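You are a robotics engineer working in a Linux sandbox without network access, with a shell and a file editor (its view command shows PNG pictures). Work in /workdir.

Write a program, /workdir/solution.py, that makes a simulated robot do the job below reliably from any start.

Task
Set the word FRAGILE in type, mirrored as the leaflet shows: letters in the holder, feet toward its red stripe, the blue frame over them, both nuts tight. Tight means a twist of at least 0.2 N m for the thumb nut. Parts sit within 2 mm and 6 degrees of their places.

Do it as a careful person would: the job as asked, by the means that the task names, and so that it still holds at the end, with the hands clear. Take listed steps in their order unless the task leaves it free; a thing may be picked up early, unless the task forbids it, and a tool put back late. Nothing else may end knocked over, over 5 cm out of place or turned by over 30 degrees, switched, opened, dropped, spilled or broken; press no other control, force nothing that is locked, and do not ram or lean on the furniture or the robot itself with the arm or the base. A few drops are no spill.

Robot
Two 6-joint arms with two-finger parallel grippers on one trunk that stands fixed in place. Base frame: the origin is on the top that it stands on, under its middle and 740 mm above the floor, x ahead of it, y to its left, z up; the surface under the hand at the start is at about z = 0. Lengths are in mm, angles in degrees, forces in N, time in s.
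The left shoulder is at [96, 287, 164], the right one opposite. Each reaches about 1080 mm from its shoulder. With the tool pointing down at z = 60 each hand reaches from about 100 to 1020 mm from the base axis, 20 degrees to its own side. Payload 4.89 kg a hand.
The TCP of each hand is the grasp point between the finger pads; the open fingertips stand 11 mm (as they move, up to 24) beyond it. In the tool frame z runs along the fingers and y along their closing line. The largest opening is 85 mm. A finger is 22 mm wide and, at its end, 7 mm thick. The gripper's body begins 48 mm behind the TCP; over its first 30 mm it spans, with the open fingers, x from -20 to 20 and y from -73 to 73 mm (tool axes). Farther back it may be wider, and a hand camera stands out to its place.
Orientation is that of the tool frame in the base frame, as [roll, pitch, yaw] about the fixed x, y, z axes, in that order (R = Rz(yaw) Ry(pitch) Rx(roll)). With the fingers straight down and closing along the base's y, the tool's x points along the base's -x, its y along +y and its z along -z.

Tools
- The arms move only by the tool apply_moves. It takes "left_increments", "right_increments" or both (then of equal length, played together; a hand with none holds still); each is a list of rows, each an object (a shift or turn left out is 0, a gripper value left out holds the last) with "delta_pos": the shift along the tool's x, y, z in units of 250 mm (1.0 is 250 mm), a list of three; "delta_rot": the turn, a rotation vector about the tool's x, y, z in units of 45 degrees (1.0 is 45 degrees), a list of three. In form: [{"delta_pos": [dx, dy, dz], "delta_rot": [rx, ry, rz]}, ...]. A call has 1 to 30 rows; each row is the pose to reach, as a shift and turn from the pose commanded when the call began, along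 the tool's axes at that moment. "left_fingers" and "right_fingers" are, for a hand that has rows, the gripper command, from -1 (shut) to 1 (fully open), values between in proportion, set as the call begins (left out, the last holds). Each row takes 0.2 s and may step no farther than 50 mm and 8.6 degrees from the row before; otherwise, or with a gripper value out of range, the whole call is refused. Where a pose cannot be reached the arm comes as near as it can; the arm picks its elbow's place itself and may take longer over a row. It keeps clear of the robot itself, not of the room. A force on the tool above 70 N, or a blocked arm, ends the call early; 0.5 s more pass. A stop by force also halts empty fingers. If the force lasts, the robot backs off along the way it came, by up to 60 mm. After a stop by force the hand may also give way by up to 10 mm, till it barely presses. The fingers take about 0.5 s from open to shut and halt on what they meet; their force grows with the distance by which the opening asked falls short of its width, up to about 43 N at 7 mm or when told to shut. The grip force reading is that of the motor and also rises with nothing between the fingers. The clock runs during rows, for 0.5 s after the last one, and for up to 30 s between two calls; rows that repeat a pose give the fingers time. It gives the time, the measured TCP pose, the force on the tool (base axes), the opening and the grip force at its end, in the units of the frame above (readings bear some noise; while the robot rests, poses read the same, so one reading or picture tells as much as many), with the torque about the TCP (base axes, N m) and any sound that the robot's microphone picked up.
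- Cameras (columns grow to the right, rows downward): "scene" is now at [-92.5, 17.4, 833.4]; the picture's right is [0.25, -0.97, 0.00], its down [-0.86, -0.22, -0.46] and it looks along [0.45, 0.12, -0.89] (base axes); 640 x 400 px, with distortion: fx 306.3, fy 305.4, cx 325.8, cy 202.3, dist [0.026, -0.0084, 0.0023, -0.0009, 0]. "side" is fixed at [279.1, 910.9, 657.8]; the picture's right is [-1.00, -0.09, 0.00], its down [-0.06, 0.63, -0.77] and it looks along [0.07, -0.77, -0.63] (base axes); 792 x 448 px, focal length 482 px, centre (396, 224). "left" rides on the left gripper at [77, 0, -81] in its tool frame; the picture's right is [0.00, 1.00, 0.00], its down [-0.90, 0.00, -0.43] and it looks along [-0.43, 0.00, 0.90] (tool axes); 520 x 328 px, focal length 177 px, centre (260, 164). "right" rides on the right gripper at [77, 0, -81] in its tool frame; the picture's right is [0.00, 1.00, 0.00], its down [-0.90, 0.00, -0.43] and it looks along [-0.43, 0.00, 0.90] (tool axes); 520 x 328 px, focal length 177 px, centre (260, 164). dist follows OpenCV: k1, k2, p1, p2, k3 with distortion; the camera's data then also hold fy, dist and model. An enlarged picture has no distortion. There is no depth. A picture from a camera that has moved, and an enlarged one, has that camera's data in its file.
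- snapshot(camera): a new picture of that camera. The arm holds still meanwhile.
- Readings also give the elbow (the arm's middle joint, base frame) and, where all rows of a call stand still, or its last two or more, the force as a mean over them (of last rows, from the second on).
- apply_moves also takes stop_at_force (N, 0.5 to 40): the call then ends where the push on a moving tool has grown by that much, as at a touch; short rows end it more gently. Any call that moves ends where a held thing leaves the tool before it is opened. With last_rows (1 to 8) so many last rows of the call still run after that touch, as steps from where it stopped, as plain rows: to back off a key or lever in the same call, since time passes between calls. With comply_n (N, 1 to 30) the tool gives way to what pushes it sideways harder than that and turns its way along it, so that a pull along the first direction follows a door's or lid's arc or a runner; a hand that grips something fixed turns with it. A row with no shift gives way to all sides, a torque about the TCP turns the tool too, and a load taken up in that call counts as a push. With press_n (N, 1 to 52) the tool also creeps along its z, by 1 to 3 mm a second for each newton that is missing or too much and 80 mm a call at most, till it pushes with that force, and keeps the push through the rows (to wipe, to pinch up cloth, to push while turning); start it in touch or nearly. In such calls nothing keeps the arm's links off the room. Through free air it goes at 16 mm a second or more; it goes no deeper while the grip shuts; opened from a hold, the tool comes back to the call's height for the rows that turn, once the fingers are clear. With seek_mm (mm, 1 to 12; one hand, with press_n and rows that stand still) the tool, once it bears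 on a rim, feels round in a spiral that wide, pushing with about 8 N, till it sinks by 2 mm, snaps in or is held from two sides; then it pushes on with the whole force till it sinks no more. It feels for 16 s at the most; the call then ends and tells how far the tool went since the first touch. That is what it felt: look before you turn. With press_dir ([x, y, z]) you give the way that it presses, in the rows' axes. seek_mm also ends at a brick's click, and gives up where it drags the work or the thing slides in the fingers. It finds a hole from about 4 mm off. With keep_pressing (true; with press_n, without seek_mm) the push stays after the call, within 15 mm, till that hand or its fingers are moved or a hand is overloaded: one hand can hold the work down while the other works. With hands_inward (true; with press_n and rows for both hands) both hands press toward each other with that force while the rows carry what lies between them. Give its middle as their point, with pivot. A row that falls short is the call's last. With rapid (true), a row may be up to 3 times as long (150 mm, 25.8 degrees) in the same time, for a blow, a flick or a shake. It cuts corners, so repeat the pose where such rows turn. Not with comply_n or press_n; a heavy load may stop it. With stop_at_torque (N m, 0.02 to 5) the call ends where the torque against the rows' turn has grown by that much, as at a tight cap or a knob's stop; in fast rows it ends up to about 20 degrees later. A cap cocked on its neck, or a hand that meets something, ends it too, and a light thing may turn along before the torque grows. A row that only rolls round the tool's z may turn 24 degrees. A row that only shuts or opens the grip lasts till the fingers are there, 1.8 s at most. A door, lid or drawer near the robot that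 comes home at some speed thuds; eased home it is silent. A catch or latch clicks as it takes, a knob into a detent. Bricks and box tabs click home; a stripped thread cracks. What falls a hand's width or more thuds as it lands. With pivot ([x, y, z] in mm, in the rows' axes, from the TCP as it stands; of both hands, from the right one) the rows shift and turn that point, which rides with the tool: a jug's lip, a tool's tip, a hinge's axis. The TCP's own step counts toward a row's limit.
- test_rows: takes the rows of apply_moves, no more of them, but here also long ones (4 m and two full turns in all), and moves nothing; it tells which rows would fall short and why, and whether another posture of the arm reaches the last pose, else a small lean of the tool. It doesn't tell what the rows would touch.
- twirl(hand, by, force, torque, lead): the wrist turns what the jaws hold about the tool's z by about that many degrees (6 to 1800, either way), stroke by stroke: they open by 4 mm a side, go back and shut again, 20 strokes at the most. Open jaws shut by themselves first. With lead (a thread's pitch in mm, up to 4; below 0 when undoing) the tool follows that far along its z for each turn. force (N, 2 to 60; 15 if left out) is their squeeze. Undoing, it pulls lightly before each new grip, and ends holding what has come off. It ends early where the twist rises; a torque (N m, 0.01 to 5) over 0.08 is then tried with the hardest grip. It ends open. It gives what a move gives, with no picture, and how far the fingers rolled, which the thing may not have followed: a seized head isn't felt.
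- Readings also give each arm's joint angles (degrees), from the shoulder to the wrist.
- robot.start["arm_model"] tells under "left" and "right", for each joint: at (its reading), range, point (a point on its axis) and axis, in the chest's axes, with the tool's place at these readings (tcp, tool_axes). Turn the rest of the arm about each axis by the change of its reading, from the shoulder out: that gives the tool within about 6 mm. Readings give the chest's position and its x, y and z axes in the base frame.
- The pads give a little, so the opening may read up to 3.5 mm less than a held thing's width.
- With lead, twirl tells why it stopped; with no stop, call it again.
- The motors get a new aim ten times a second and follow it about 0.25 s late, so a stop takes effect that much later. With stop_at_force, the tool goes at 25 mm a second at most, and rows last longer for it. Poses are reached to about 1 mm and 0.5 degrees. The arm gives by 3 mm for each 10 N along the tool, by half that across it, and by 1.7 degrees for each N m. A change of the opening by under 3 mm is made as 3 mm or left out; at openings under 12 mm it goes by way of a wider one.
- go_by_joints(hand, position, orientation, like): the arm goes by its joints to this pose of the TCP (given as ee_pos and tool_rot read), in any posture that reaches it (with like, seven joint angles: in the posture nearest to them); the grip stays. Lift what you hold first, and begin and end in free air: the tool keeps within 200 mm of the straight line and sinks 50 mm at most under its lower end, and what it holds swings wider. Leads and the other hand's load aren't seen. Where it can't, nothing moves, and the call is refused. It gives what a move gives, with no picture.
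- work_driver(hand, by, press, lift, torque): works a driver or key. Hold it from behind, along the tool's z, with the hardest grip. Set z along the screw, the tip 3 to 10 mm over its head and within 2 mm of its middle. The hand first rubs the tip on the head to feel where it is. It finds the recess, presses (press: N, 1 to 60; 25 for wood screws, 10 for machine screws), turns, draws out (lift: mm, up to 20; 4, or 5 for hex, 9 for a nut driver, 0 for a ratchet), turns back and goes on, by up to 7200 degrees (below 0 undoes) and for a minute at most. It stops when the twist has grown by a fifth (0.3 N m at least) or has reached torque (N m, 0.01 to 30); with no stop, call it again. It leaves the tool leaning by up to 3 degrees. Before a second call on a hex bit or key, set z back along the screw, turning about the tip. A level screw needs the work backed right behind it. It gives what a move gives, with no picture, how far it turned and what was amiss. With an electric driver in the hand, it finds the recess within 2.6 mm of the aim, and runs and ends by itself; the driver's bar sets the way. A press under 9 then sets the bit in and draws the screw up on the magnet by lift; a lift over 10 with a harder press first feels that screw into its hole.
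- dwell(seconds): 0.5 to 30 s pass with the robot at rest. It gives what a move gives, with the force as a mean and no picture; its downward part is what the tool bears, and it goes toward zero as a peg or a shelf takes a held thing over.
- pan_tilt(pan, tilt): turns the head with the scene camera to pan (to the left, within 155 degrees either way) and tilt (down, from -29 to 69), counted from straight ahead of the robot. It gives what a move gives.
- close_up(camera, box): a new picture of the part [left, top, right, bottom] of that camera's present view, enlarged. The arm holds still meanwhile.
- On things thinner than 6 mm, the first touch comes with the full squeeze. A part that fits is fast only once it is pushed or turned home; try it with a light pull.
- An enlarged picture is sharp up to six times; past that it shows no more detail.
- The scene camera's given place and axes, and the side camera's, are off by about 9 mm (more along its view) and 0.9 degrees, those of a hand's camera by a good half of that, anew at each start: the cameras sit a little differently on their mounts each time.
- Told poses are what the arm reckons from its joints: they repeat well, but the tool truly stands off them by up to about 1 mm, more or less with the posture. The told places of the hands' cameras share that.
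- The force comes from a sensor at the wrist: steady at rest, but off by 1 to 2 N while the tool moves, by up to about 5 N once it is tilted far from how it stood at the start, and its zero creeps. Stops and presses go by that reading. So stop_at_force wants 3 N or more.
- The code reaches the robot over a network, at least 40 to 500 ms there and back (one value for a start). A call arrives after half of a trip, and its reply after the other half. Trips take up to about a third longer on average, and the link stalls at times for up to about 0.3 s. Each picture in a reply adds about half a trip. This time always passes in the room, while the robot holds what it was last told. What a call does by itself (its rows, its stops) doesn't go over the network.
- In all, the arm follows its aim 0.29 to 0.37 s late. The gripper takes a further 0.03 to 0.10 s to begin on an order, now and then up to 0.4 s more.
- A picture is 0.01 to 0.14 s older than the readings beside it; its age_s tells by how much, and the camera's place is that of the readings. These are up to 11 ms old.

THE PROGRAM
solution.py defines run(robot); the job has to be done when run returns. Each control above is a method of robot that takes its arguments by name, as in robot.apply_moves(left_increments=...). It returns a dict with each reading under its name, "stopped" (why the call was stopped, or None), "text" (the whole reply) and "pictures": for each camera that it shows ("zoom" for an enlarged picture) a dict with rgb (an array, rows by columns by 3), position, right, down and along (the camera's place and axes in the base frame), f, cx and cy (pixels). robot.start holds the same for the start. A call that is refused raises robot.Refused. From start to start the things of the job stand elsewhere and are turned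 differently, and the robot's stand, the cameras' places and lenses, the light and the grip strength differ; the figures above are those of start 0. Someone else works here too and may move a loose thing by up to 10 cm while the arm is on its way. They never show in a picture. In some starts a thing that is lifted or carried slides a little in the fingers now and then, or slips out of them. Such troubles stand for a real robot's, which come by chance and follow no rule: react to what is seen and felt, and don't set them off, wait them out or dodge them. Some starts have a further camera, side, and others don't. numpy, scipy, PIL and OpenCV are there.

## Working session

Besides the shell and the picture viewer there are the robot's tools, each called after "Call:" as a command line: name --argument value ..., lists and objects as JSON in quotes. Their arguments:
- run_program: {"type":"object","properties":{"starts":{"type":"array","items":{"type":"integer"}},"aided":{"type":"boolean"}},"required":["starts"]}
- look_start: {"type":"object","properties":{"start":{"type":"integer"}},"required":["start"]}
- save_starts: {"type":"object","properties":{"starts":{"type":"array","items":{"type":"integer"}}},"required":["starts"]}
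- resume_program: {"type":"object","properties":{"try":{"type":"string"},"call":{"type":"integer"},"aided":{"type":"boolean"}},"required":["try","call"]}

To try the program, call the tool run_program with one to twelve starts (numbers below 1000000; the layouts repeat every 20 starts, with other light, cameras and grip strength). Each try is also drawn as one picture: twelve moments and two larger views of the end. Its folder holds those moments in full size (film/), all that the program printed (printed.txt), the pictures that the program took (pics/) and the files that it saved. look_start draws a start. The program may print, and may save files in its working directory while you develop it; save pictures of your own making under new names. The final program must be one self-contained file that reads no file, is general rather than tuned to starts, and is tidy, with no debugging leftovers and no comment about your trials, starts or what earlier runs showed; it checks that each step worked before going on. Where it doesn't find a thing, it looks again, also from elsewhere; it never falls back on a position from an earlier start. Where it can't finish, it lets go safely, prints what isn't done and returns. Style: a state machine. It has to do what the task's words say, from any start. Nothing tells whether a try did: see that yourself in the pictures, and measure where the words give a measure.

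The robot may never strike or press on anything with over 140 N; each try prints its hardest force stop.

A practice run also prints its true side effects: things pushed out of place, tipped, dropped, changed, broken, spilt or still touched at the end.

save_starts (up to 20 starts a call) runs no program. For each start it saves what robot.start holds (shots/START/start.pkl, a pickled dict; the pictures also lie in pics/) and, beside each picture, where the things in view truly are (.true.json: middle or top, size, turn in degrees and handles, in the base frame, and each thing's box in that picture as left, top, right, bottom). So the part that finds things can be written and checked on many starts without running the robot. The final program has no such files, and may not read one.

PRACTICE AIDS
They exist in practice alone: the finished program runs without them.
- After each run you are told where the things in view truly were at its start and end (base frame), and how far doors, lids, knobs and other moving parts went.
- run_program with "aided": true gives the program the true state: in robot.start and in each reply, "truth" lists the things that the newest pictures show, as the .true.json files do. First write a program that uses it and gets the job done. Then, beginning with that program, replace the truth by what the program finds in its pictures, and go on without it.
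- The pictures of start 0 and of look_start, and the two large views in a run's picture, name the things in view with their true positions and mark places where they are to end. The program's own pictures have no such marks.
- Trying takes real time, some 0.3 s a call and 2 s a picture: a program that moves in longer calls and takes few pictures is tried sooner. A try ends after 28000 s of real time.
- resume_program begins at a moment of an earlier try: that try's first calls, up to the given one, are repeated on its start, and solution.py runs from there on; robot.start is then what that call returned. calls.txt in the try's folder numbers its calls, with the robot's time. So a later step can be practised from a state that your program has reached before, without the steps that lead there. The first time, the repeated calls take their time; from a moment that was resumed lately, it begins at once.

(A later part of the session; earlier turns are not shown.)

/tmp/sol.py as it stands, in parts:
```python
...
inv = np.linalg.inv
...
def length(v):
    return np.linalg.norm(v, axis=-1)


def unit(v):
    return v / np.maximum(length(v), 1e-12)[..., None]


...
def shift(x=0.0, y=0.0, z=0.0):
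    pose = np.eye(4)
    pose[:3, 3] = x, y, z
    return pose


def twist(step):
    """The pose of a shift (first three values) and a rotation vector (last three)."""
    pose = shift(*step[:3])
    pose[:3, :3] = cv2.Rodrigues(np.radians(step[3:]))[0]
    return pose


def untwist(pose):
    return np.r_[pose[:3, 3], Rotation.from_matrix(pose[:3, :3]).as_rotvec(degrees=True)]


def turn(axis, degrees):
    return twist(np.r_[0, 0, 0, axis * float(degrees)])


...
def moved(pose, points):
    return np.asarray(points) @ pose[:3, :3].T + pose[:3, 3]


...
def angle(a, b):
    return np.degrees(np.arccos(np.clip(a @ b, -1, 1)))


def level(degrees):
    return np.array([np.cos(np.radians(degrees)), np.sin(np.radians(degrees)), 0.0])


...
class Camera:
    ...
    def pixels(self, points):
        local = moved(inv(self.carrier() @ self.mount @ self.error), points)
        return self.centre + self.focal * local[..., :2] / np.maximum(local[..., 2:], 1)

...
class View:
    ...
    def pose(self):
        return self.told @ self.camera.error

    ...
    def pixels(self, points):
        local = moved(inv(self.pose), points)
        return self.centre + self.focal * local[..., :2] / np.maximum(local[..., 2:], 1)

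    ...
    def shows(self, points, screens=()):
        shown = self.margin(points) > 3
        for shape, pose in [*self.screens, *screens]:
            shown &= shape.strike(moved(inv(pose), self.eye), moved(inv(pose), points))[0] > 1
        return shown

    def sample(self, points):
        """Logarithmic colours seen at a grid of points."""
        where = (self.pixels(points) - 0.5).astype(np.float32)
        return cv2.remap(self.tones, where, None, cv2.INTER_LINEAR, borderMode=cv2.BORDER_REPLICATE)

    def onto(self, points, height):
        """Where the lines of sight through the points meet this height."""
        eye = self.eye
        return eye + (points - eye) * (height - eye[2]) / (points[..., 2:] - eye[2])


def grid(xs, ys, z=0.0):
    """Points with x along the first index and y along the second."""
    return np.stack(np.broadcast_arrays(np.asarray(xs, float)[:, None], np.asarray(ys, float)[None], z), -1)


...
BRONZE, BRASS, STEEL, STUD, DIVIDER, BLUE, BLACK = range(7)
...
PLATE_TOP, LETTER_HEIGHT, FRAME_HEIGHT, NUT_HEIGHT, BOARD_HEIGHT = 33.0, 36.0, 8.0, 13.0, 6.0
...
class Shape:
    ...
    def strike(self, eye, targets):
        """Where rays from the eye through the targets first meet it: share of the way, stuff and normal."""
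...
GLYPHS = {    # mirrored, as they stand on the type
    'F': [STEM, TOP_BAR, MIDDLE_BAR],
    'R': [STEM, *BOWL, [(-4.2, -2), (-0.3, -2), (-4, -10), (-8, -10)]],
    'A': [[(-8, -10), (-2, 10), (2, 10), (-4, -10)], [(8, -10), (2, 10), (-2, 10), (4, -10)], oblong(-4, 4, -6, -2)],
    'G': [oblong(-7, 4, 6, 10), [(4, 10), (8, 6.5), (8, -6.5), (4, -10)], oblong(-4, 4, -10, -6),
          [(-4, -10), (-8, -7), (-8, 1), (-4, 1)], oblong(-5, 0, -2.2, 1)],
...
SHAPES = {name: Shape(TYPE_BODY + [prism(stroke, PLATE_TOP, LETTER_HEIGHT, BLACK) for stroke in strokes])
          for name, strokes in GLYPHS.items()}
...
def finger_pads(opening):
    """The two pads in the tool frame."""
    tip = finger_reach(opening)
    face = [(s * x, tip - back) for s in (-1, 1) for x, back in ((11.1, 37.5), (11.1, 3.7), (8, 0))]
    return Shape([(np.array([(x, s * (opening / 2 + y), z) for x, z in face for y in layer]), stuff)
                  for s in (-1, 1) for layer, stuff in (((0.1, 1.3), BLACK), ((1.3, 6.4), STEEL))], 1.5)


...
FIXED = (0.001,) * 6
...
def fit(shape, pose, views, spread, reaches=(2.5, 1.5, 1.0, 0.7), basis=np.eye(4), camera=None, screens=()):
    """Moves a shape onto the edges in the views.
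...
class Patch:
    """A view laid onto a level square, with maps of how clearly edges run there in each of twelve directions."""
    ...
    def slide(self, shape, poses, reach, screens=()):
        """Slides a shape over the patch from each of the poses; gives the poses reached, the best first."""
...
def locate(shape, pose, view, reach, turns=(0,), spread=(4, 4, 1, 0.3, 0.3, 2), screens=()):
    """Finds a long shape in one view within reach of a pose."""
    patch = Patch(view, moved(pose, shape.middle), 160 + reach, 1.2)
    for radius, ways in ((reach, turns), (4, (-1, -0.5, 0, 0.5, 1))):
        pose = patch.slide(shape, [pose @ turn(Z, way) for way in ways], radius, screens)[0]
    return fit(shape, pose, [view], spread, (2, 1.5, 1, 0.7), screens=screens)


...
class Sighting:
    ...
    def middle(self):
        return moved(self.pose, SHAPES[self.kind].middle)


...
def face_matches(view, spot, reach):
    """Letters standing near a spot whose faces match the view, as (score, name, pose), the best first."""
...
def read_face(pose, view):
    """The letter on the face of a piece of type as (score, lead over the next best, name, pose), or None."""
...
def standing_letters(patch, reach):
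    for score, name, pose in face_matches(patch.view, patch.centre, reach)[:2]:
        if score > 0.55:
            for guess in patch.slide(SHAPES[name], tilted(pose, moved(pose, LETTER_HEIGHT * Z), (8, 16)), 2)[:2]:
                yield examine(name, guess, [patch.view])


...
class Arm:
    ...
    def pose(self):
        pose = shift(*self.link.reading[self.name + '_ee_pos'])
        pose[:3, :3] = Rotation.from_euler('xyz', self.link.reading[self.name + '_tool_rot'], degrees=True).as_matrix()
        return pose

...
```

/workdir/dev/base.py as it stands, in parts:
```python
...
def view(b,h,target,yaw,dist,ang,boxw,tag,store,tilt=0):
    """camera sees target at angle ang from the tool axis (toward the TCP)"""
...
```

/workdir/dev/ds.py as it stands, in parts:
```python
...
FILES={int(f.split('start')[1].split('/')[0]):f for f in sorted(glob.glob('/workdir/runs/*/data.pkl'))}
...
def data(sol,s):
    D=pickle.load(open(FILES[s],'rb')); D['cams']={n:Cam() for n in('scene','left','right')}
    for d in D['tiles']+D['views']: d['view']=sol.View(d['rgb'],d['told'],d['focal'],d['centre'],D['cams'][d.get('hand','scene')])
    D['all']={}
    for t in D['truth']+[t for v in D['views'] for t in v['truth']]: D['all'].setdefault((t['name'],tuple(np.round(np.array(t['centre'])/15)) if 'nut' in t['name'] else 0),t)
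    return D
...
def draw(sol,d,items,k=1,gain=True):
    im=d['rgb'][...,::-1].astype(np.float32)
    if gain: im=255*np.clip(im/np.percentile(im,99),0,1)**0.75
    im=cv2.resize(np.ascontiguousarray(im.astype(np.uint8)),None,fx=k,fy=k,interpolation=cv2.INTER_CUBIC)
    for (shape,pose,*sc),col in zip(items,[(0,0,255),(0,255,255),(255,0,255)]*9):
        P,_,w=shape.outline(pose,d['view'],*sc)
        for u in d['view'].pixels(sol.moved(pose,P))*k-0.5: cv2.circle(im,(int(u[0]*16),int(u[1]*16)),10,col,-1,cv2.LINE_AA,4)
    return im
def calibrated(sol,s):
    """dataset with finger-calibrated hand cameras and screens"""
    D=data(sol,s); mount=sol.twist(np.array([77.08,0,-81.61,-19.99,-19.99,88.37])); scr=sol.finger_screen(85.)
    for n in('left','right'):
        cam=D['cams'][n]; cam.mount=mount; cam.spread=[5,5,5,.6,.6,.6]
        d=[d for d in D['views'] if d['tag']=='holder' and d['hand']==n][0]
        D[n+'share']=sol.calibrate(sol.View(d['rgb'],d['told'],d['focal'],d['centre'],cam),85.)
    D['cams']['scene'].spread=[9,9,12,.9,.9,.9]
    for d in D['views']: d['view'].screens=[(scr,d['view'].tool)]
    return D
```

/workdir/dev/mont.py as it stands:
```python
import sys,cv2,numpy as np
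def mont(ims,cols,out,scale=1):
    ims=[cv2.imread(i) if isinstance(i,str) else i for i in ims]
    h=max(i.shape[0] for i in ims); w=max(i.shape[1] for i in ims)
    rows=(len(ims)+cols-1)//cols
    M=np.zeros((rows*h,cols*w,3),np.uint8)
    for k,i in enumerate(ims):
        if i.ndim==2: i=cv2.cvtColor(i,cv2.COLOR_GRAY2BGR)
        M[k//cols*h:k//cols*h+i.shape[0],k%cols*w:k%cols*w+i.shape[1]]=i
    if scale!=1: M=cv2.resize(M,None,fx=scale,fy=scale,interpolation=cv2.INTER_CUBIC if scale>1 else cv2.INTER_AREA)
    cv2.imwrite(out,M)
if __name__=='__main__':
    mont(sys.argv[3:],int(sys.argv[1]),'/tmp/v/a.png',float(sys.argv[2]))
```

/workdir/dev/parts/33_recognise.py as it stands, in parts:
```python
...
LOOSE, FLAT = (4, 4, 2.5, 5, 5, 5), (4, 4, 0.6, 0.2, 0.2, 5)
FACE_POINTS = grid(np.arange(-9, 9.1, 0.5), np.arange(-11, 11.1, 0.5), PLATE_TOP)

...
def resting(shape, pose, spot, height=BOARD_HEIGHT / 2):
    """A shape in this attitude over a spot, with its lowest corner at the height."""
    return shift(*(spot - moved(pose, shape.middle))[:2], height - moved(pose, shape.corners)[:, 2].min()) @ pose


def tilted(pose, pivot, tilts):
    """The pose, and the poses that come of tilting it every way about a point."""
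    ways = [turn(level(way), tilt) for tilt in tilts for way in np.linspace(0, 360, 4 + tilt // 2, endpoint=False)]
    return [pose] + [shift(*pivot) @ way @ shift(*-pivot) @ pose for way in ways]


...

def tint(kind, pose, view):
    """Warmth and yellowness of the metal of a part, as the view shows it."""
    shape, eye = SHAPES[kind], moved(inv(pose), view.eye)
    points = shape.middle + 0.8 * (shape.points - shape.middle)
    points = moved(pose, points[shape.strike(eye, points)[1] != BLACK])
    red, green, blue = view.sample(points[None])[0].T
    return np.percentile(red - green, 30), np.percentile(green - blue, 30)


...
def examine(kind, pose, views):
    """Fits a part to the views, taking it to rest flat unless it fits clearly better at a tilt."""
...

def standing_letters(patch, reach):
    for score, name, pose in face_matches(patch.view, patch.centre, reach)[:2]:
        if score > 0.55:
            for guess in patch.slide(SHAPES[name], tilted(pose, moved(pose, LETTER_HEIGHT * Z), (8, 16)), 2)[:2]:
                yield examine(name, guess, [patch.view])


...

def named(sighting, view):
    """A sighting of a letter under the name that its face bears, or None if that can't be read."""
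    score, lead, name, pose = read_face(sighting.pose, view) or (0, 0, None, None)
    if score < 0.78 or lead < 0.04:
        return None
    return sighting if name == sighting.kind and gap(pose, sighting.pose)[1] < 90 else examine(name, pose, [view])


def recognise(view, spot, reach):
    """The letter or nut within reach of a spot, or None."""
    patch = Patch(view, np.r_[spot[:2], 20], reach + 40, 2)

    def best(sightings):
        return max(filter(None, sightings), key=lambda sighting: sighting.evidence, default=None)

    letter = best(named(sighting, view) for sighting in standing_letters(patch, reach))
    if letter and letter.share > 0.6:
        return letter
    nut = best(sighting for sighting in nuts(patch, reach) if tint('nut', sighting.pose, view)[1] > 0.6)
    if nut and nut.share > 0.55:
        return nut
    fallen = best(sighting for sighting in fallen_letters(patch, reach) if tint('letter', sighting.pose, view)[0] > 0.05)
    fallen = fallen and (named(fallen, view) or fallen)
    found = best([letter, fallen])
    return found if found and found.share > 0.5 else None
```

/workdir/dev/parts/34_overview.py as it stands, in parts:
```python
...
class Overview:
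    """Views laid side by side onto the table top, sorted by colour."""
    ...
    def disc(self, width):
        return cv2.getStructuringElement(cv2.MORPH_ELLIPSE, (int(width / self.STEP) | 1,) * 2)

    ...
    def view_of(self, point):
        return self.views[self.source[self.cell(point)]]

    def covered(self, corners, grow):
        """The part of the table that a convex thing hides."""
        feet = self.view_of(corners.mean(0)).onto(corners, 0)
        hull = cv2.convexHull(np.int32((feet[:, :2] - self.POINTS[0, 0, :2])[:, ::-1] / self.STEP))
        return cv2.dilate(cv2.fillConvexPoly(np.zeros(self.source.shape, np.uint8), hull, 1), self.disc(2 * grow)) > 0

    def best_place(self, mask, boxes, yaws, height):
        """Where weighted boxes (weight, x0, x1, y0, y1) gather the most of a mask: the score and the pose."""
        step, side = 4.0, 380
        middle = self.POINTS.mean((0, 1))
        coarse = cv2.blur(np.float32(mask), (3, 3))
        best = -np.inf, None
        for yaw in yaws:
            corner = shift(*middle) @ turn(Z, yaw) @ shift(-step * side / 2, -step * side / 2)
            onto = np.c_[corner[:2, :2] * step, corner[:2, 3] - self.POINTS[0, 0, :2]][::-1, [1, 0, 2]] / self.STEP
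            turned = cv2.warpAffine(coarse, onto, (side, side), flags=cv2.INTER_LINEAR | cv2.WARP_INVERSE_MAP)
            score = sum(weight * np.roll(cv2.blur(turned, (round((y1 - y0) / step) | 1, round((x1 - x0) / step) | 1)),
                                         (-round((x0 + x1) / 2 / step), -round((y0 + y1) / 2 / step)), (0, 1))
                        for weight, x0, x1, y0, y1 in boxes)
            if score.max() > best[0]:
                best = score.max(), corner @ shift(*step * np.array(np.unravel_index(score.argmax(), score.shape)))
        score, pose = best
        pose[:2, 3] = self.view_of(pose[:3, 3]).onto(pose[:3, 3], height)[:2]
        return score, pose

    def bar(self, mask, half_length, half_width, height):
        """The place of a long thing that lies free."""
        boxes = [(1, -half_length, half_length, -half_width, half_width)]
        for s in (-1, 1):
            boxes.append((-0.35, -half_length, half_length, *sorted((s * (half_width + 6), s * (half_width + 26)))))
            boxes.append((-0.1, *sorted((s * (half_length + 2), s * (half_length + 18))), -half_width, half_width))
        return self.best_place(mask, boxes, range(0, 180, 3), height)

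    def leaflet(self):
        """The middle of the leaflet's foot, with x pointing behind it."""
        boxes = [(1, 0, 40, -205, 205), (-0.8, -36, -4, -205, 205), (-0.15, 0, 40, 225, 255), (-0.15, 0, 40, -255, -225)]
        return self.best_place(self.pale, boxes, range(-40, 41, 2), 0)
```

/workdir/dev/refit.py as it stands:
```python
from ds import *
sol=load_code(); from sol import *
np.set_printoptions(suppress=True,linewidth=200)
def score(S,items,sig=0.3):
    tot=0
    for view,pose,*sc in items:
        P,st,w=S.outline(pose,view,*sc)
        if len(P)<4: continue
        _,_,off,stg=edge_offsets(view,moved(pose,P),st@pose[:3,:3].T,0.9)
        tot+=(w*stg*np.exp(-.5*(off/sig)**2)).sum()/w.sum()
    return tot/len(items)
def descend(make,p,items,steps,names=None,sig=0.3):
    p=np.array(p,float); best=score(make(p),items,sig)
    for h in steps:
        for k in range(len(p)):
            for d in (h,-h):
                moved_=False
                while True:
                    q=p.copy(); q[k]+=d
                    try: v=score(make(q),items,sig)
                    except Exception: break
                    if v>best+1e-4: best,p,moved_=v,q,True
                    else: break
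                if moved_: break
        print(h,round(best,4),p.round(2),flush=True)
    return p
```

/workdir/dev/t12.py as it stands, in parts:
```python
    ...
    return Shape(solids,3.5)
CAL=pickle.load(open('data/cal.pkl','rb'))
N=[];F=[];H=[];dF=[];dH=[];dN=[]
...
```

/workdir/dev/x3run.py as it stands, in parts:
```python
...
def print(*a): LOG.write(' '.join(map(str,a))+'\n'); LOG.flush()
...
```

View /tmp/v/a.png

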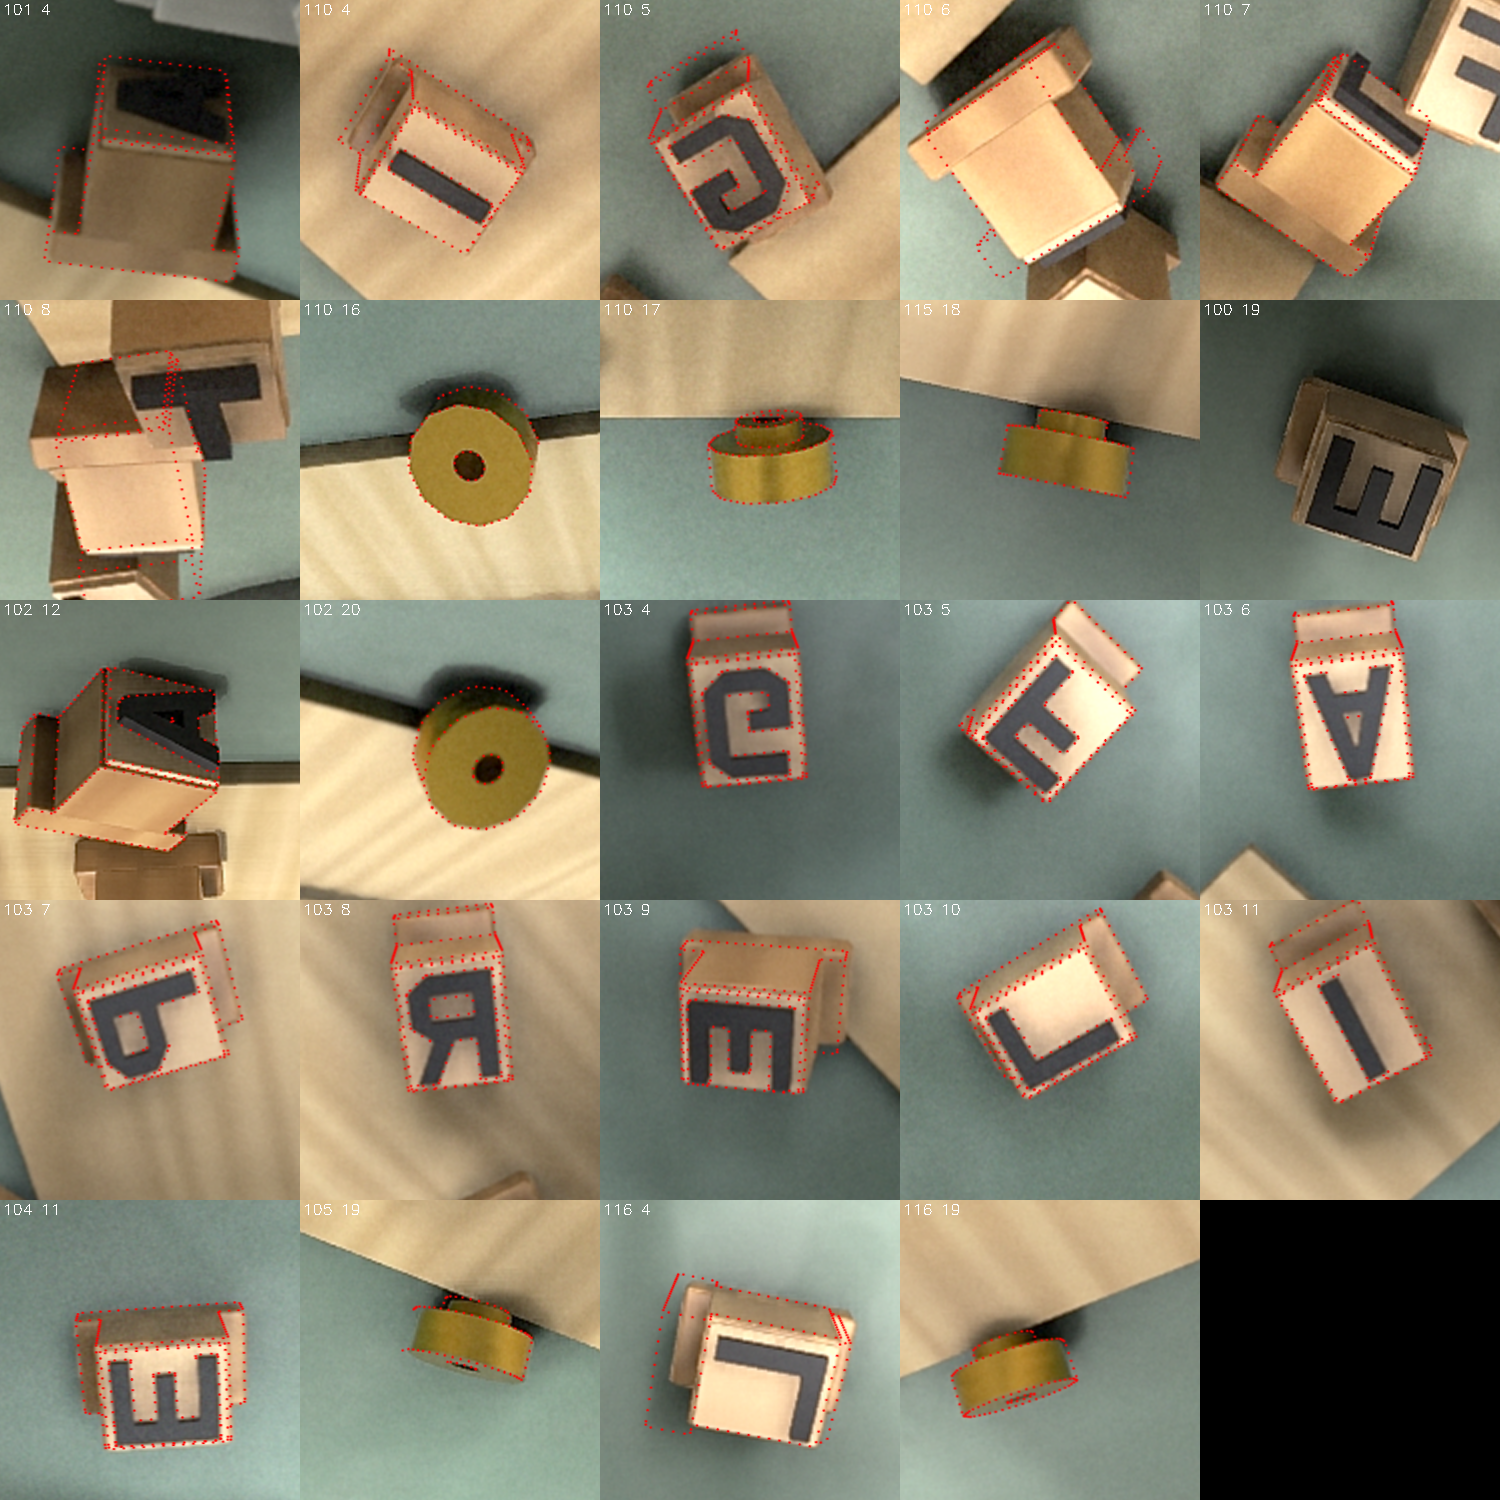

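```bash
cd /workdir/dev; cat > t5.py <<'E'
from refit import *
for s,k in((100,19),(116,4)):
    D=calibrated(sol,s); d=D['views'][k]; v=d['view']; spot=d['target']+np.random.RandomState(s+k).uniform(-6,6,3)
    print([(round(a,2),n,untwist(P).round()) for a,n,P in face_matches(v,spot,14)[:4]],d['target'])
    for x in standing_letters(Patch(v,np.r_[spot[:2],20],54,2),14): print(x.kind,x.share,x.evidence,untwist(x.pose).round(),read_face(x.pose,v)[:3])
D=calibrated(sol,103); print(untwist(D['cams']['left'].error),D['leftshare'])
from t6 import toolview
d=[d for d in D['views'] if d['tag']=='holder' and d['hand']=='left'][0]; d['view'].screens=[]
mont([draw(sol,d,[(finger_pads(85),d['view'].tool)],2)],1,'/tmp/v/a.png')
E
rm /tmp/v/a.png; python3 t5.py
```

```text
[(0.72, 'E', array([399., -17.,   3.,   0.,   0.,  90.])), (0.64, 'G', array([399., -17.,   3.,   0.,   0.,  90.])), (0.61, 'L', array([399., -17.,   3.,   0.,   0.,  90.])), (0.6, 'A', array([401., -14.,   3.,   0.,   0.,  70.]))] [400. -16.  18.]
E 0.8875845497219026 187.78465183945116 [399. -16.   0.   0.  -0.  87.] (np.float64(0.6963725709496558), np.float64(0.16777145321243014), 'E')
E 0.8835088292147167 186.36342639025435 [399. -16.   0.   0.  -0.  87.] (np.float64(0.6970122972208036), np.float64(0.1687378335434908), 'E')
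G 0.7909486711648395 150.05043766808427 [399. -16.   0.   0.  -0.  87.] (np.float64(0.6982832065805781), np.float64(0.1719903750380991), 'E')
G 0.7929252762785041 150.3867195335059 [399. -16.   0.   0.  -0.  87.] (np.float64(0.6957570611847166), np.float64(0.1717246465762372), 'E')
[(0.73, 'L', array([197.,  52.,   3.,   0.,   0.,  80.])), (0.62, 'P', array([199.,  57.,   3.,   0.,   0.,   0.])), (0.59, 'T', array([188.,  42.,   3.,   0.,   0.,  80.])), (0.57, 'F', array([199.,  57.,   3.,   0.,   0.,   0.]))] [188.  48.  18.]
L 0.5067403345559264 37.737509431314244 [188.  48.   2.   2.  18.  81.] (np.float64(0.9162553558427842), np.float64(0.338823283846848), 'L')
L 0.4746736553815048 33.61773379483362 [192.  54.   2.   6.   5.  80.] (np.float64(0.8050366335452229), np.float64(0.3040379106271094), 'L')
P 0.27793466112096343 -21.681223675970603 [195.  54.   4.  -3.   5.  -2.] (np.float64(0.7397069646325646), np.float64(0.0648926168958398), 'P')
P 0.27460072695223375 -23.942670588025152 [199.  54.   6.  -0.   0.  -4.] (np.float64(0.6152160027619412), np.float64(0.059603006349700394), 'P')
[-1.81911786  6.40043132 -1.69979921  0.19858927  0.38635923 -0.10824613] 0.89241160437912
```

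View /tmp/v/a.png

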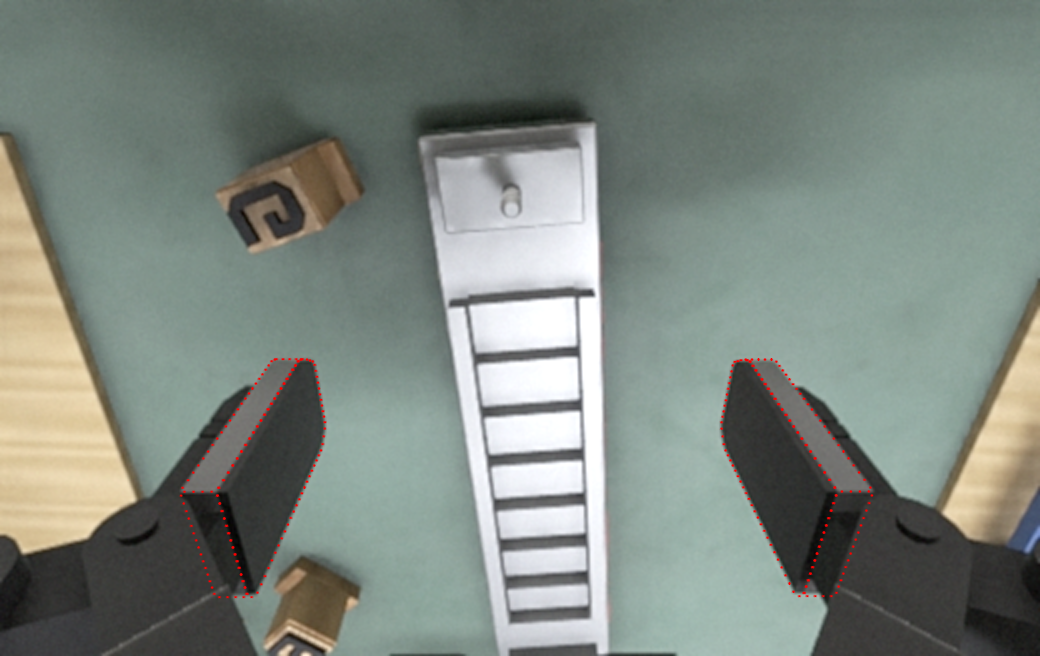

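```bash
cd /workdir/dev; cat > t5.py <<'E'
from refit import *
for s in (103,104,109,100):
    D=data(sol,s)
    for n in('left','right'):
        M=np.array([untwist(inv(d['tool'])@d['told']) for d in D['views'] if d['hand']==n]); print(s,n,M.mean(0).round(1),M.std(0).round(1))
D=calibrated(sol,116); d=D['views'][4]; print([t for t in d['truth'] if ' l ' in t['name']],d['target'],d['view'].eye)
t=[t for t in d['truth'] if ' l ' in t['name']][0]
mont([draw(sol,d,[(SHAPES['L'],shift(188,48,0)@turn(Z,80))],2)],1,'/tmp/v/a.png')
E
rm /tmp/v/a.png; python3 t5.py
```

```text
103 left [ 80.5  -0.1 -80.1 -20.  -20.   88.3] [0.4 0.6 0.2 0.1 0.2 0.1]
103 right [ 76.8  -0.1 -81.5 -20.  -20.   88.3] [0.5 0.8 0.2 0.1 0.1 0.1]
104 left [ 76.7  -0.2 -82.1 -20.  -20.   88.3] [0.4 0.6 0.2 0.1 0.1 0.1]
104 right [ 76.7  -0.3 -81.3 -20.  -20.   88.3] [0.8 0.6 0.3 0.1 0.1 0.1]
109 left [ 76.8  -0.3 -81.9 -20.  -20.   88.4] [0.3 0.4 0.2 0.1 0.1 0.1]
109 right [ 77.1  -0.2 -81.4 -20.  -20.   88.4] [0.5 0.5 0.1 0.1 0.1 0.1]
100 left [ 77.4  -0.  -82.  -20.  -20.   88.4] [0.5 0.4 0.3 0.1 0.1 0.1]
100 right [ 76.7   0.3 -81.4 -20.1 -19.9  88.3] [0.6 0.7 0.2 0.1 0.1 0.1]
[{'name': 'letter l type', 'centre': [188.0, 48.0, 18.0], 'size': [21.0, 36.0, 36.0], 'yaw': -102.0, 'tilt': 0, 'foot_top_z': [0.0, 36.0]}] [188.  48.  18.] [191.49567194   2.32412389 182.36326864]
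```

View /tmp/v/a.png

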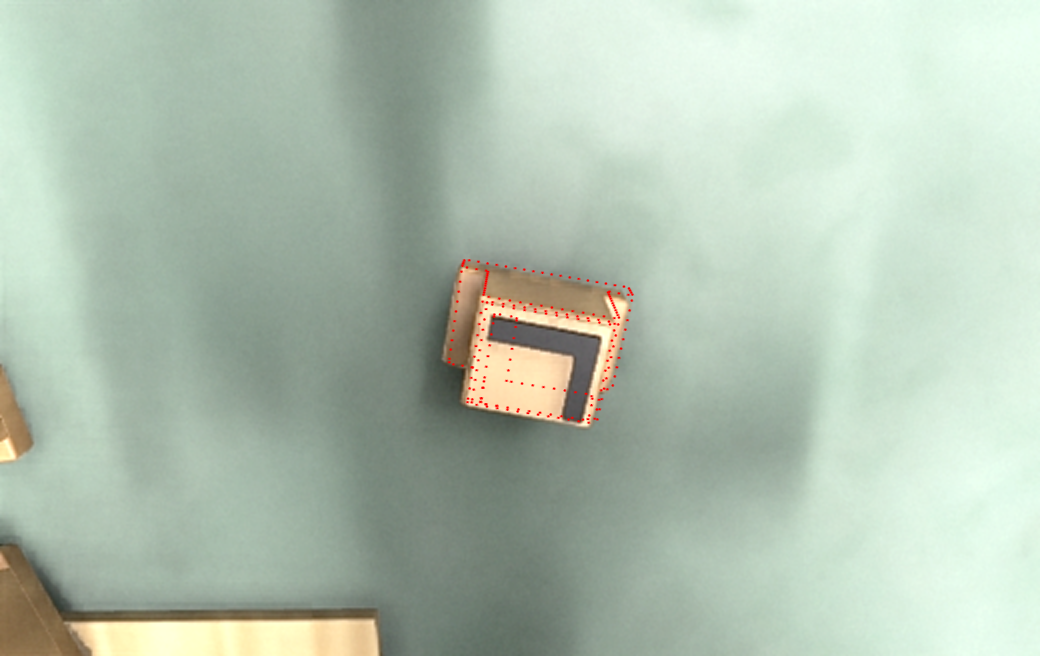

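```bash
cd /workdir/dev; python3 - <<'E'
p='ds.py'; s=open(p).read()
s=s.replace("cam.mount=mount;","cam.mount=sol.twist(np.mean([sol.untwist(sol.inv(d['tool'])@d['told']) for d in D['views'] if d['hand']==n],0));")
open(p,'w').write(s)
p='parts/33_recognise.py'; s=open(p).read()
a=s.index("def tilted("); b=s.index("def tint(")
s=s[:a]+'''def tilted(pose, pivot, most, step):
    """The pose, and the poses that come of tilting it every way about a point."""
    span = np.arange(-most, most + 1, step)
    return [shift(*pivot) @ twist(np.r_[0, 0, 0, x, y, 0]) @ shift(*-pivot) @ pose
            for x in span for y in span if np.hypot(x, y) <= most + 0.3 * step]


def lustre(tones):
    """High on the bronze of a letter's face, low on its black stroke."""
    return np.float32(tones @ INK)


def face_matches(view, spot, reach):
    """Letters standing near a spot whose faces match the view, as (score, name, pose), the best first."""
    scale, height, matches = 1.5, 34.5, {}
    span = np.arange(-reach - 12, reach + 12, 1 / scale)
    for yaw in range(0, 360, 10):
        place = shift(*spot[:2], BOARD_HEIGHT / 2) @ turn(Z, yaw)
        seen = lustre(view.sample(moved(place, grid(span, span, height))))
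        sight = moved(inv(place), view.eye) - height * Z
        for name, strokes in GLYPHS.items():
            face = np.full((29, 35), 255, np.uint8)
            for stroke, rise in itertools.product(strokes, (-1.5, 0, 1.5)):
                cells = (stroke + rise * sight[:2] / sight[2])[:, ::-1] * scale + (17, 14)
                cv2.fillConvexPoly(face, np.int32(16 * cells - 8 * unit(cells - cells.mean(0))), 0, cv2.LINE_AA, 4)
            scores = cv2.matchTemplate(seen, np.float32(face) / 255, cv2.TM_CCOEFF_NORMED)
            i, j = np.unravel_index(scores.argmax(), scores.shape)
            if scores[i, j] > matches.get((name, yaw // 90), (-1,))[0]:
                matches[name, yaw // 90] = float(scores[i, j]), name, place @ shift(span[i + 14], span[j + 17])
    return sorted(matches.values(), key=lambda match: -match[0])


def read_face(pose, view):
    """The letter on the face of a piece of type as (score, lead over the next best, name, pose), or None."""
    eye, points = moved(inv(pose), view.eye), FACE_POINTS.reshape(-1, 3)
    if angle(unit(eye - PLATE_TOP * Z), Z) > 62 or view.shows(moved(pose, points)).mean() < 0.95:
        return None
    seen = lustre(view.sample(moved(pose, FACE_POINTS))).ravel()
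    readings = []
    for name, way in itertools.product(GLYPHS, (0, 180)):
        if name != 'I' or not way:
            stuff = SHAPES[name].strike(moved(turn(Z, way), eye), moved(turn(Z, way), points))[1]
            face = cv2.GaussianBlur(np.float32(stuff != BLACK).reshape(FACE_POINTS.shape[:2]), (0, 0), 1)
            readings.append((np.corrcoef(face.ravel(), seen)[0, 1], name, pose @ turn(Z, way)))
    (score, name, pose), (second, _, _) = sorted(readings, key=lambda reading: -reading[0])[:2]
    return score, score - second, name, pose


'''+s[b:]
a=s.index("def standing_letters("); b=s.index("def named(")
s=s[:a]+'''def best_of(sightings, count=1):
    return sorted(filter(None, sightings), key=lambda sighting: -sighting.evidence)[:count]


def retilted(sighting, patch, pivot):
    """The best fit of a part among all tilts about one of its points."""
    poses = patch.slide(SHAPES[sighting.kind], tilted(sighting.pose, moved(sighting.pose, pivot), 20, 5), 2)
    return best_of([sighting] + [examine(sighting.kind, pose, [patch.view]) for pose in poses[:2]])[0]


def standing_letters(patch, reach):
    matches = face_matches(patch.view, patch.centre, reach)[:6]
    sightings = [examine(name, pose, [patch.view]) for score, name, pose in matches if score > 0.5]
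    return [retilted(sighting, patch, LETTER_HEIGHT * Z) for sighting in best_of(sightings)]


def fallen_letters(patch, reach):
    body, sightings = SHAPES['letter'], []
    for attitude in (turn(Y, 90), turn(Y, 74), turn(Y, 106), turn(X, 101), turn(X, 180)):
        poses = [resting(body, turn(Z, yaw) @ attitude, patch.centre) for yaw in range(0, 360, 10)]
        sightings += [examine('letter', pose, [patch.view]) for pose in patch.slide(body, poses, reach)[:3]]
    return [retilted(sighting, patch, body.middle) for sighting in best_of(sightings, 2)]


def nuts(patch, reach):
    nut = SHAPES['nut']
    poses = [turn(Z, 15), turn(X, 180), *tilted(np.eye(4), np.zeros(3), 45, 15)] + [
        turn(level(way), 90) for way in range(0, 360, 15)]
    poses = patch.slide(nut, [resting(nut, pose, patch.centre) for pose in poses], reach)
    return [examine('nut', pose, [patch.view]) for pose in poses[:4]]


'''+s[b:]
a=s.index("def recognise(")
s=s[:a]+'''def recognise(view, spot, reach):
    """The letter or nut within reach of a spot, or None."""
    patch = Patch(view, np.r_[spot[:2], 20], reach + 40, 2)
    letters = best_of(named(found, view) for found in standing_letters(patch, reach))
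    if letters and letters[0].share > 0.62:
        return letters[0]
    for found in best_of(found for found in nuts(patch, reach) if tint(found, view)[1] > 0.6):
        if found.share > 0.55:
            return found
    letters += [named(found, view) or found for found in fallen_letters(patch, reach) if tint(found, view)[0] > 0.05]
    return next((found for found in best_of(letters) if found.share > 0.55), None)
'''
s=s.replace("def tint(kind, pose, view):","def tint(sighting, view):").replace("shape, eye = SHAPES[kind], moved(inv(pose), view.eye)\n    points = shape.middle + 0.8 * (shape.points - shape.middle)\n    points = moved(pose, points[","shape, eye = SHAPES[sighting.kind], moved(inv(sighting.pose), view.eye)\n    points = shape.middle + 0.8 * (shape.points - shape.middle)\n    points = moved(sighting.pose, points[")
s=s.replace("FACE_POINTS = ","INK = (1, 0, -0.7)\nFACE_POINTS = ",1)
open(p,'w').write(s)
E
export OMP_NUM_THREADS=1 OPENBLAS_NUM_THREADS=1; rm /tmp/v/a.png; time python3 t10.py
```

```text
101 4 A 90 -> letter 91 [ 1.7 -2.3  1.3] 0.71 73 1.2
108 15 nut 0 -> nut 0 [-0.8 -0.7  5.2] 0.83 50 0.5
110 5 G 10 -> G 4 [ 1.3 -0.8  0. ] 0.73 128 0.4
110 8 L 70 -> letter 71 [ 3.8 -0.7  0.1] 0.67 52 1.3
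110 16 nut 41 -> nut 37 [-1.2 -3.1  0.3] 0.88 46 0.4
110 17 nut 41 -> nut 0 [-0.4 -5.1 -3.6] 0.62 28 0.5
115 18 nut 45 -> nut 44 [-0.3  3.1  2.9] 0.91 32 0.5
102 12 A 90 -> A 90 [ 0.3 -2.8  0.5] 0.91 179 1.2
102 20 nut 39 -> nut 36 [ 0.6 -3.2  0.7] 0.81 47 0.4
104 6 G 14 -> G 19 [-0.7  2.3 -1.1] 0.79 114 0.5
105 18 nut 34 -> nut 32 [ 0.3 -3.3 -0. ] 0.88 53 0.5
FRAGILEPT 119 [0.7  0.75 0.82] [101. 120. 149.] [ 0.1  0.2 -0. ] [0.6 0.5 0.5]
['nut'] 38 [0.62 0.81 0.88] [28. 42. 54.] [-0.1 -0.3  0.3] [0.7 1.5 1.3]
['letter'] 11 [0.67 0.71 0.8 ] [52. 73. 89.] [ 0.7  0.  -0.4] [1.1 1.  1.1]
real	0m51.863s
user	1m29.691s
sys	0m0.963s
```

View /tmp/v/a.png

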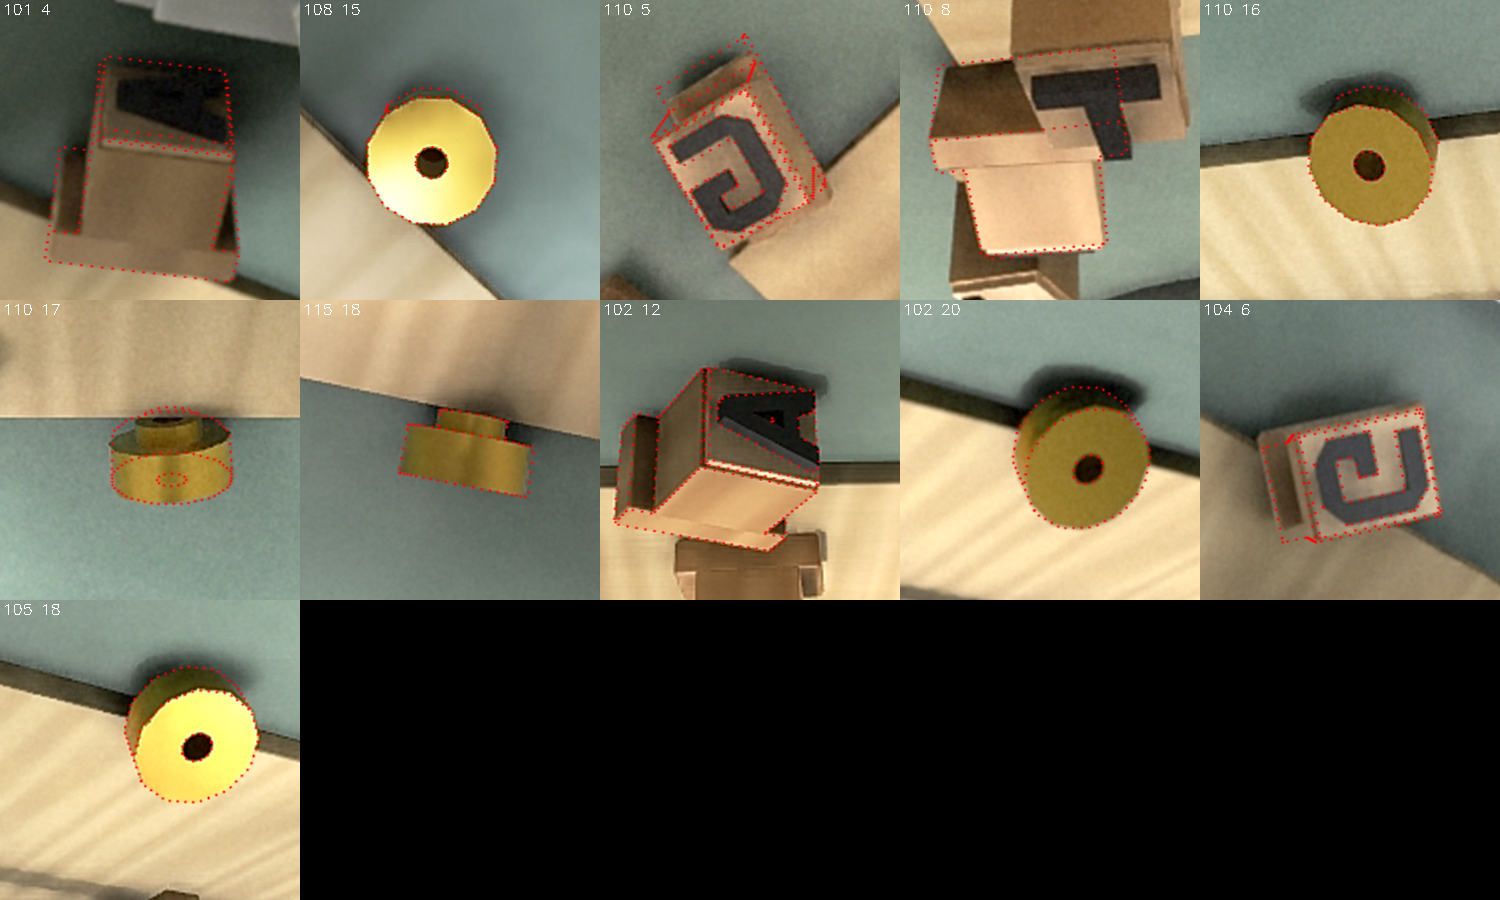

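```bash
cd /workdir/dev; python3 - <<'E'
p='parts/34_overview.py'; s=open(p).read()
s=s.replace("""    def best_place(self""","""    def candidates(self, hidden):
        \"\"\"Places where a small part may lie, the likeliest first.\"\"\"
        strength = cv2.GaussianBlur(self.spots * ~hidden, (0, 0), 9 / self.STEP)
        peaks = (strength == cv2.dilate(strength, self.disc(24))) & (strength > 0.1)
        return [self.view_of(point).onto(point, 20) for point in self.POINTS[peaks][np.argsort(-strength[peaks])]]

    def best_place(self""")
open(p,'w').write(s)
E
cat > t13.py <<'E'
from refit import *
from multiprocessing import Pool
cv2.setNumThreads(1)
CAL=pickle.load(open('data/cal.pkl','rb'))
def one(s):
    out=[];ims=[];E=[]
    D=calibrated(sol,s); V=[d['view'] for d in D['tiles']]; head=D['cams']['scene']; O=Overview(V); t0=time.time()
    sl,L=O.leaflet(); hid=O.covered(moved(L,[(x,y,z) for x,z in((0,0),(173,266)) for y in(-210,210)]),6)
    sh,H=O.bar(O.pale&~hid,140,30,14); H0=CAL[s]['Hright']; hs=SHAPES['holder']
    if H[:3,0]@H0[:3,0]<0: H=H@turn(Z,180)
    v=O.view_of(H[:3,3]); f=locate(hs,H,v,10,(-3,-1.5,0,1.5,3),spread=(5,5,10,1,1,2))
    head.error=inv(v.told)@H0@inv(f.pose)@v.told
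    f2=fit(hs,H0,V,FIXED,(2,1.5,1,1,.7,.7),camera=head)
    O=Overview(V); sl,L=O.leaflet(); hid=O.covered(moved(L,[(x,y,z) for x,z in((0,0),(173,266)) for y in(-210,210)]),6)
    sf,F=O.bar(O.blue&~hid,136,24,22); F=shift(z=18)@F
    hid|=O.covered(moved(F,SHAPES['frame'].corners),3)|O.covered(moved(H0,hs.corners[:8]),1)
    C=O.candidates(hid); found=[]; none=[]
    for c in C:
        if any(length((x.middle-c)[:2])<19 for x in found): continue
        x=recognise(O.view_of(c),c,16)
        if x and not any(length((x.middle-y.middle)[:2])<15 for y in found): found.append(x)
        elif not x: none.append(c)
    T=[t for t in D['all'].values() if t['name'].startswith(('letter','thumb'))]; used=set()
    out.append(f"{s} share {f.share:.2f} {f2.share:.2f} err {untwist(head.error).round(1)} cands {len(C)} none {len(none)} t {time.time()-t0:.0f}")
    def show(c,x,tag):
        v=O.view_of(c); d=[d for d in D['tiles'] if d['view'] is v][0]; im=draw(sol,d,[(SHAPES[x.kind],x.pose)] if x else [],2)
        im=cv2.getRectSubPix(im,(200,200),tuple(map(float,2*v.pixels(c)))); cv2.putText(im,f"{s} {tag}",(2,14),0,.5,(255,255,255)); ims.append(im)
    for t in T:
        name='nut' if 'nut' in t['name'] else t['name'][7].upper(); c=np.array(t['centre'])
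        k=int(np.argmin([length((x.middle-c)[:2]) for x in found])); x=found[k]; e=x.middle-c
        if length(e[:2])>14: out.append(f"   MISSED {name} {t['tilt']} nearest cand {min(length((q-c)[:2]) for q in C):.0f}"); show(c,None,'miss'); continue
        used.add(k); E.append(e)
        if x.kind!=name or abs(angle(x.pose[:3,2],Z)-t['tilt'])>12: out.append(f"   {name} {t['tilt']} -> {x.kind} {angle(x.pose[:3,2],Z):.0f} {x.share:.2f} {x.evidence:.0f}"); show(c,x,name)
    for k,x in enumerate(found):
        if k not in used: out.append(f"   FALSE {x.kind} {x.middle.round()} {x.share:.2f} {x.evidence:.0f}"); show(x.middle,x,'false')
    out[0]+=f" maxerr {np.abs(E).max(0).round(1)}"
    return out,ims
R=Pool(2).map(one,list(FILES)); ims=sum((r[1] for r in R),[]); print('\n'.join(sum((r[0] for r in R),[])))
mont(ims[:48],8,'/tmp/v/a.png')
E
export OMP_NUM_THREADS=1 OPENBLAS_NUM_THREADS=1; rm /tmp/v/a.png; time python3 t13.py
```

```text
101 share 0.80 0.81 err [-15.7  -3.8   8.6  -0.5  -0.   -0.3] cands 25 none 13 t 19 maxerr [5.1 2.3 6.1]
   MISSED E 13 nearest cand 13
   A 90 -> letter 90 0.89 121
   FALSE letter [ 230. -175.   21.] 0.56 24
108 share 0.79 0.77 err [ -1.3   1.3 -10.2  -0.2   0.7   0.4] cands 24 none 14 t 19 maxerr [3.  4.2 6. ]
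   MISSED L 0 nearest cand 12
   A 90 -> letter 90 0.79 109
110 share 0.81 0.79 err [-1.6 13.  13.4  1.   1.   0.6] cands 26 none 16 t 21 maxerr [3.4 3.8 6.4]
   MISSED G 10 nearest cand 16
   MISSED L 70 nearest cand 23
   FALSE letter [ 237. -121.   20.] 0.58 27
115 share 0.62 0.77 err [ 11.6   9.9 -12.1   1.3  -0.6  -0.6] cands 25 none 15 t 19 maxerr [4.6 5.9 6.5]
   MISSED L 12 nearest cand 12
100 share 0.64 0.65 err [-0.7 19.1 -9.3  1.3 -0.5  0.3] cands 28 none 17 t 20 maxerr [6.9 4.7 6.5]
   MISSED G 0 nearest cand 20
   F 0 -> letter 176 0.64 51
   MISSED A 13 nearest cand 14
   FALSE letter [234. -95.  20.] 0.57 23
   FALSE letter [189. -96.  19.] 0.60 28
102 share 0.80 0.79 err [-6.1 -5.4 -6.8 -0.  -0.8  0.3] cands 26 none 15 t 19 maxerr [3. 2. 6.]
   A 90 -> letter 90 0.83 103
103 share 0.82 0.81 err [-0.5 13.  10.5  0.8  0.4 -1. ] cands 26 none 16 t 17 maxerr [2.9 1.9 6.2]
   MISSED E 15 nearest cand 12
104 share 0.84 0.84 err [-2.   3.  -8.3  0.   1.4  0.5] cands 25 none 14 t 18 maxerr [2.1 2.6 5.9]
105 share 0.77 0.74 err [  0.7  -6.1 -12.9   0.3   0.3   0.4] cands 27 none 16 t 21 maxerr [7.  3.2 6.4]
   G 0 -> letter 105 0.65 52
106 share 0.80 0.82 err [ -2.9 -15.7   3.9  -0.5   0.4  -1. ] cands 26 none 14 t 20 maxerr [6.4 5.2 6. ]
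   G 90 -> letter 90 0.86 116
   F 0 -> letter 180 0.56 44
   L 0 -> letter 180 0.61 57
   FALSE letter [290. 183.  19.] 0.56 35
107 share 0.84 0.81 err [ 7.4 -9.3  8.6 -0.6 -1.   0.2] cands 27 none 16 t 20 maxerr [4.2 3.4 6.1]
   E 0 -> letter 109 0.69 55
109 share 0.87 0.85 err [-7.8  6.4  8.9 -0.  -0.3  0.2] cands 23 none 12 t 17 maxerr [5.3 2.8 6.4]
   MISSED G 0 nearest cand 14
   E 0 -> letter 180 0.56 47
   L 0 -> letter 180 0.65 46
   FALSE letter [ 221. -219.   19.] 0.55 23
111 share 0.69 0.78 err [ 3.7 -8.1 13.8 -0.8 -0.2 -0.1] cands 25 none 14 t 17 maxerr [3.2 3.  6.4]
116 share 0.74 0.71 err [ 14.7 -62.4 -20.3  -3.9  -0.7   0.7] cands 26 none 14 t 20 maxerr [ 8.2 12.   7.2]
   FALSE letter [ 178. -283.   22.] 0.57 26
real	2m37.940s
user	4m33.626s
sys	0m1.380s
```

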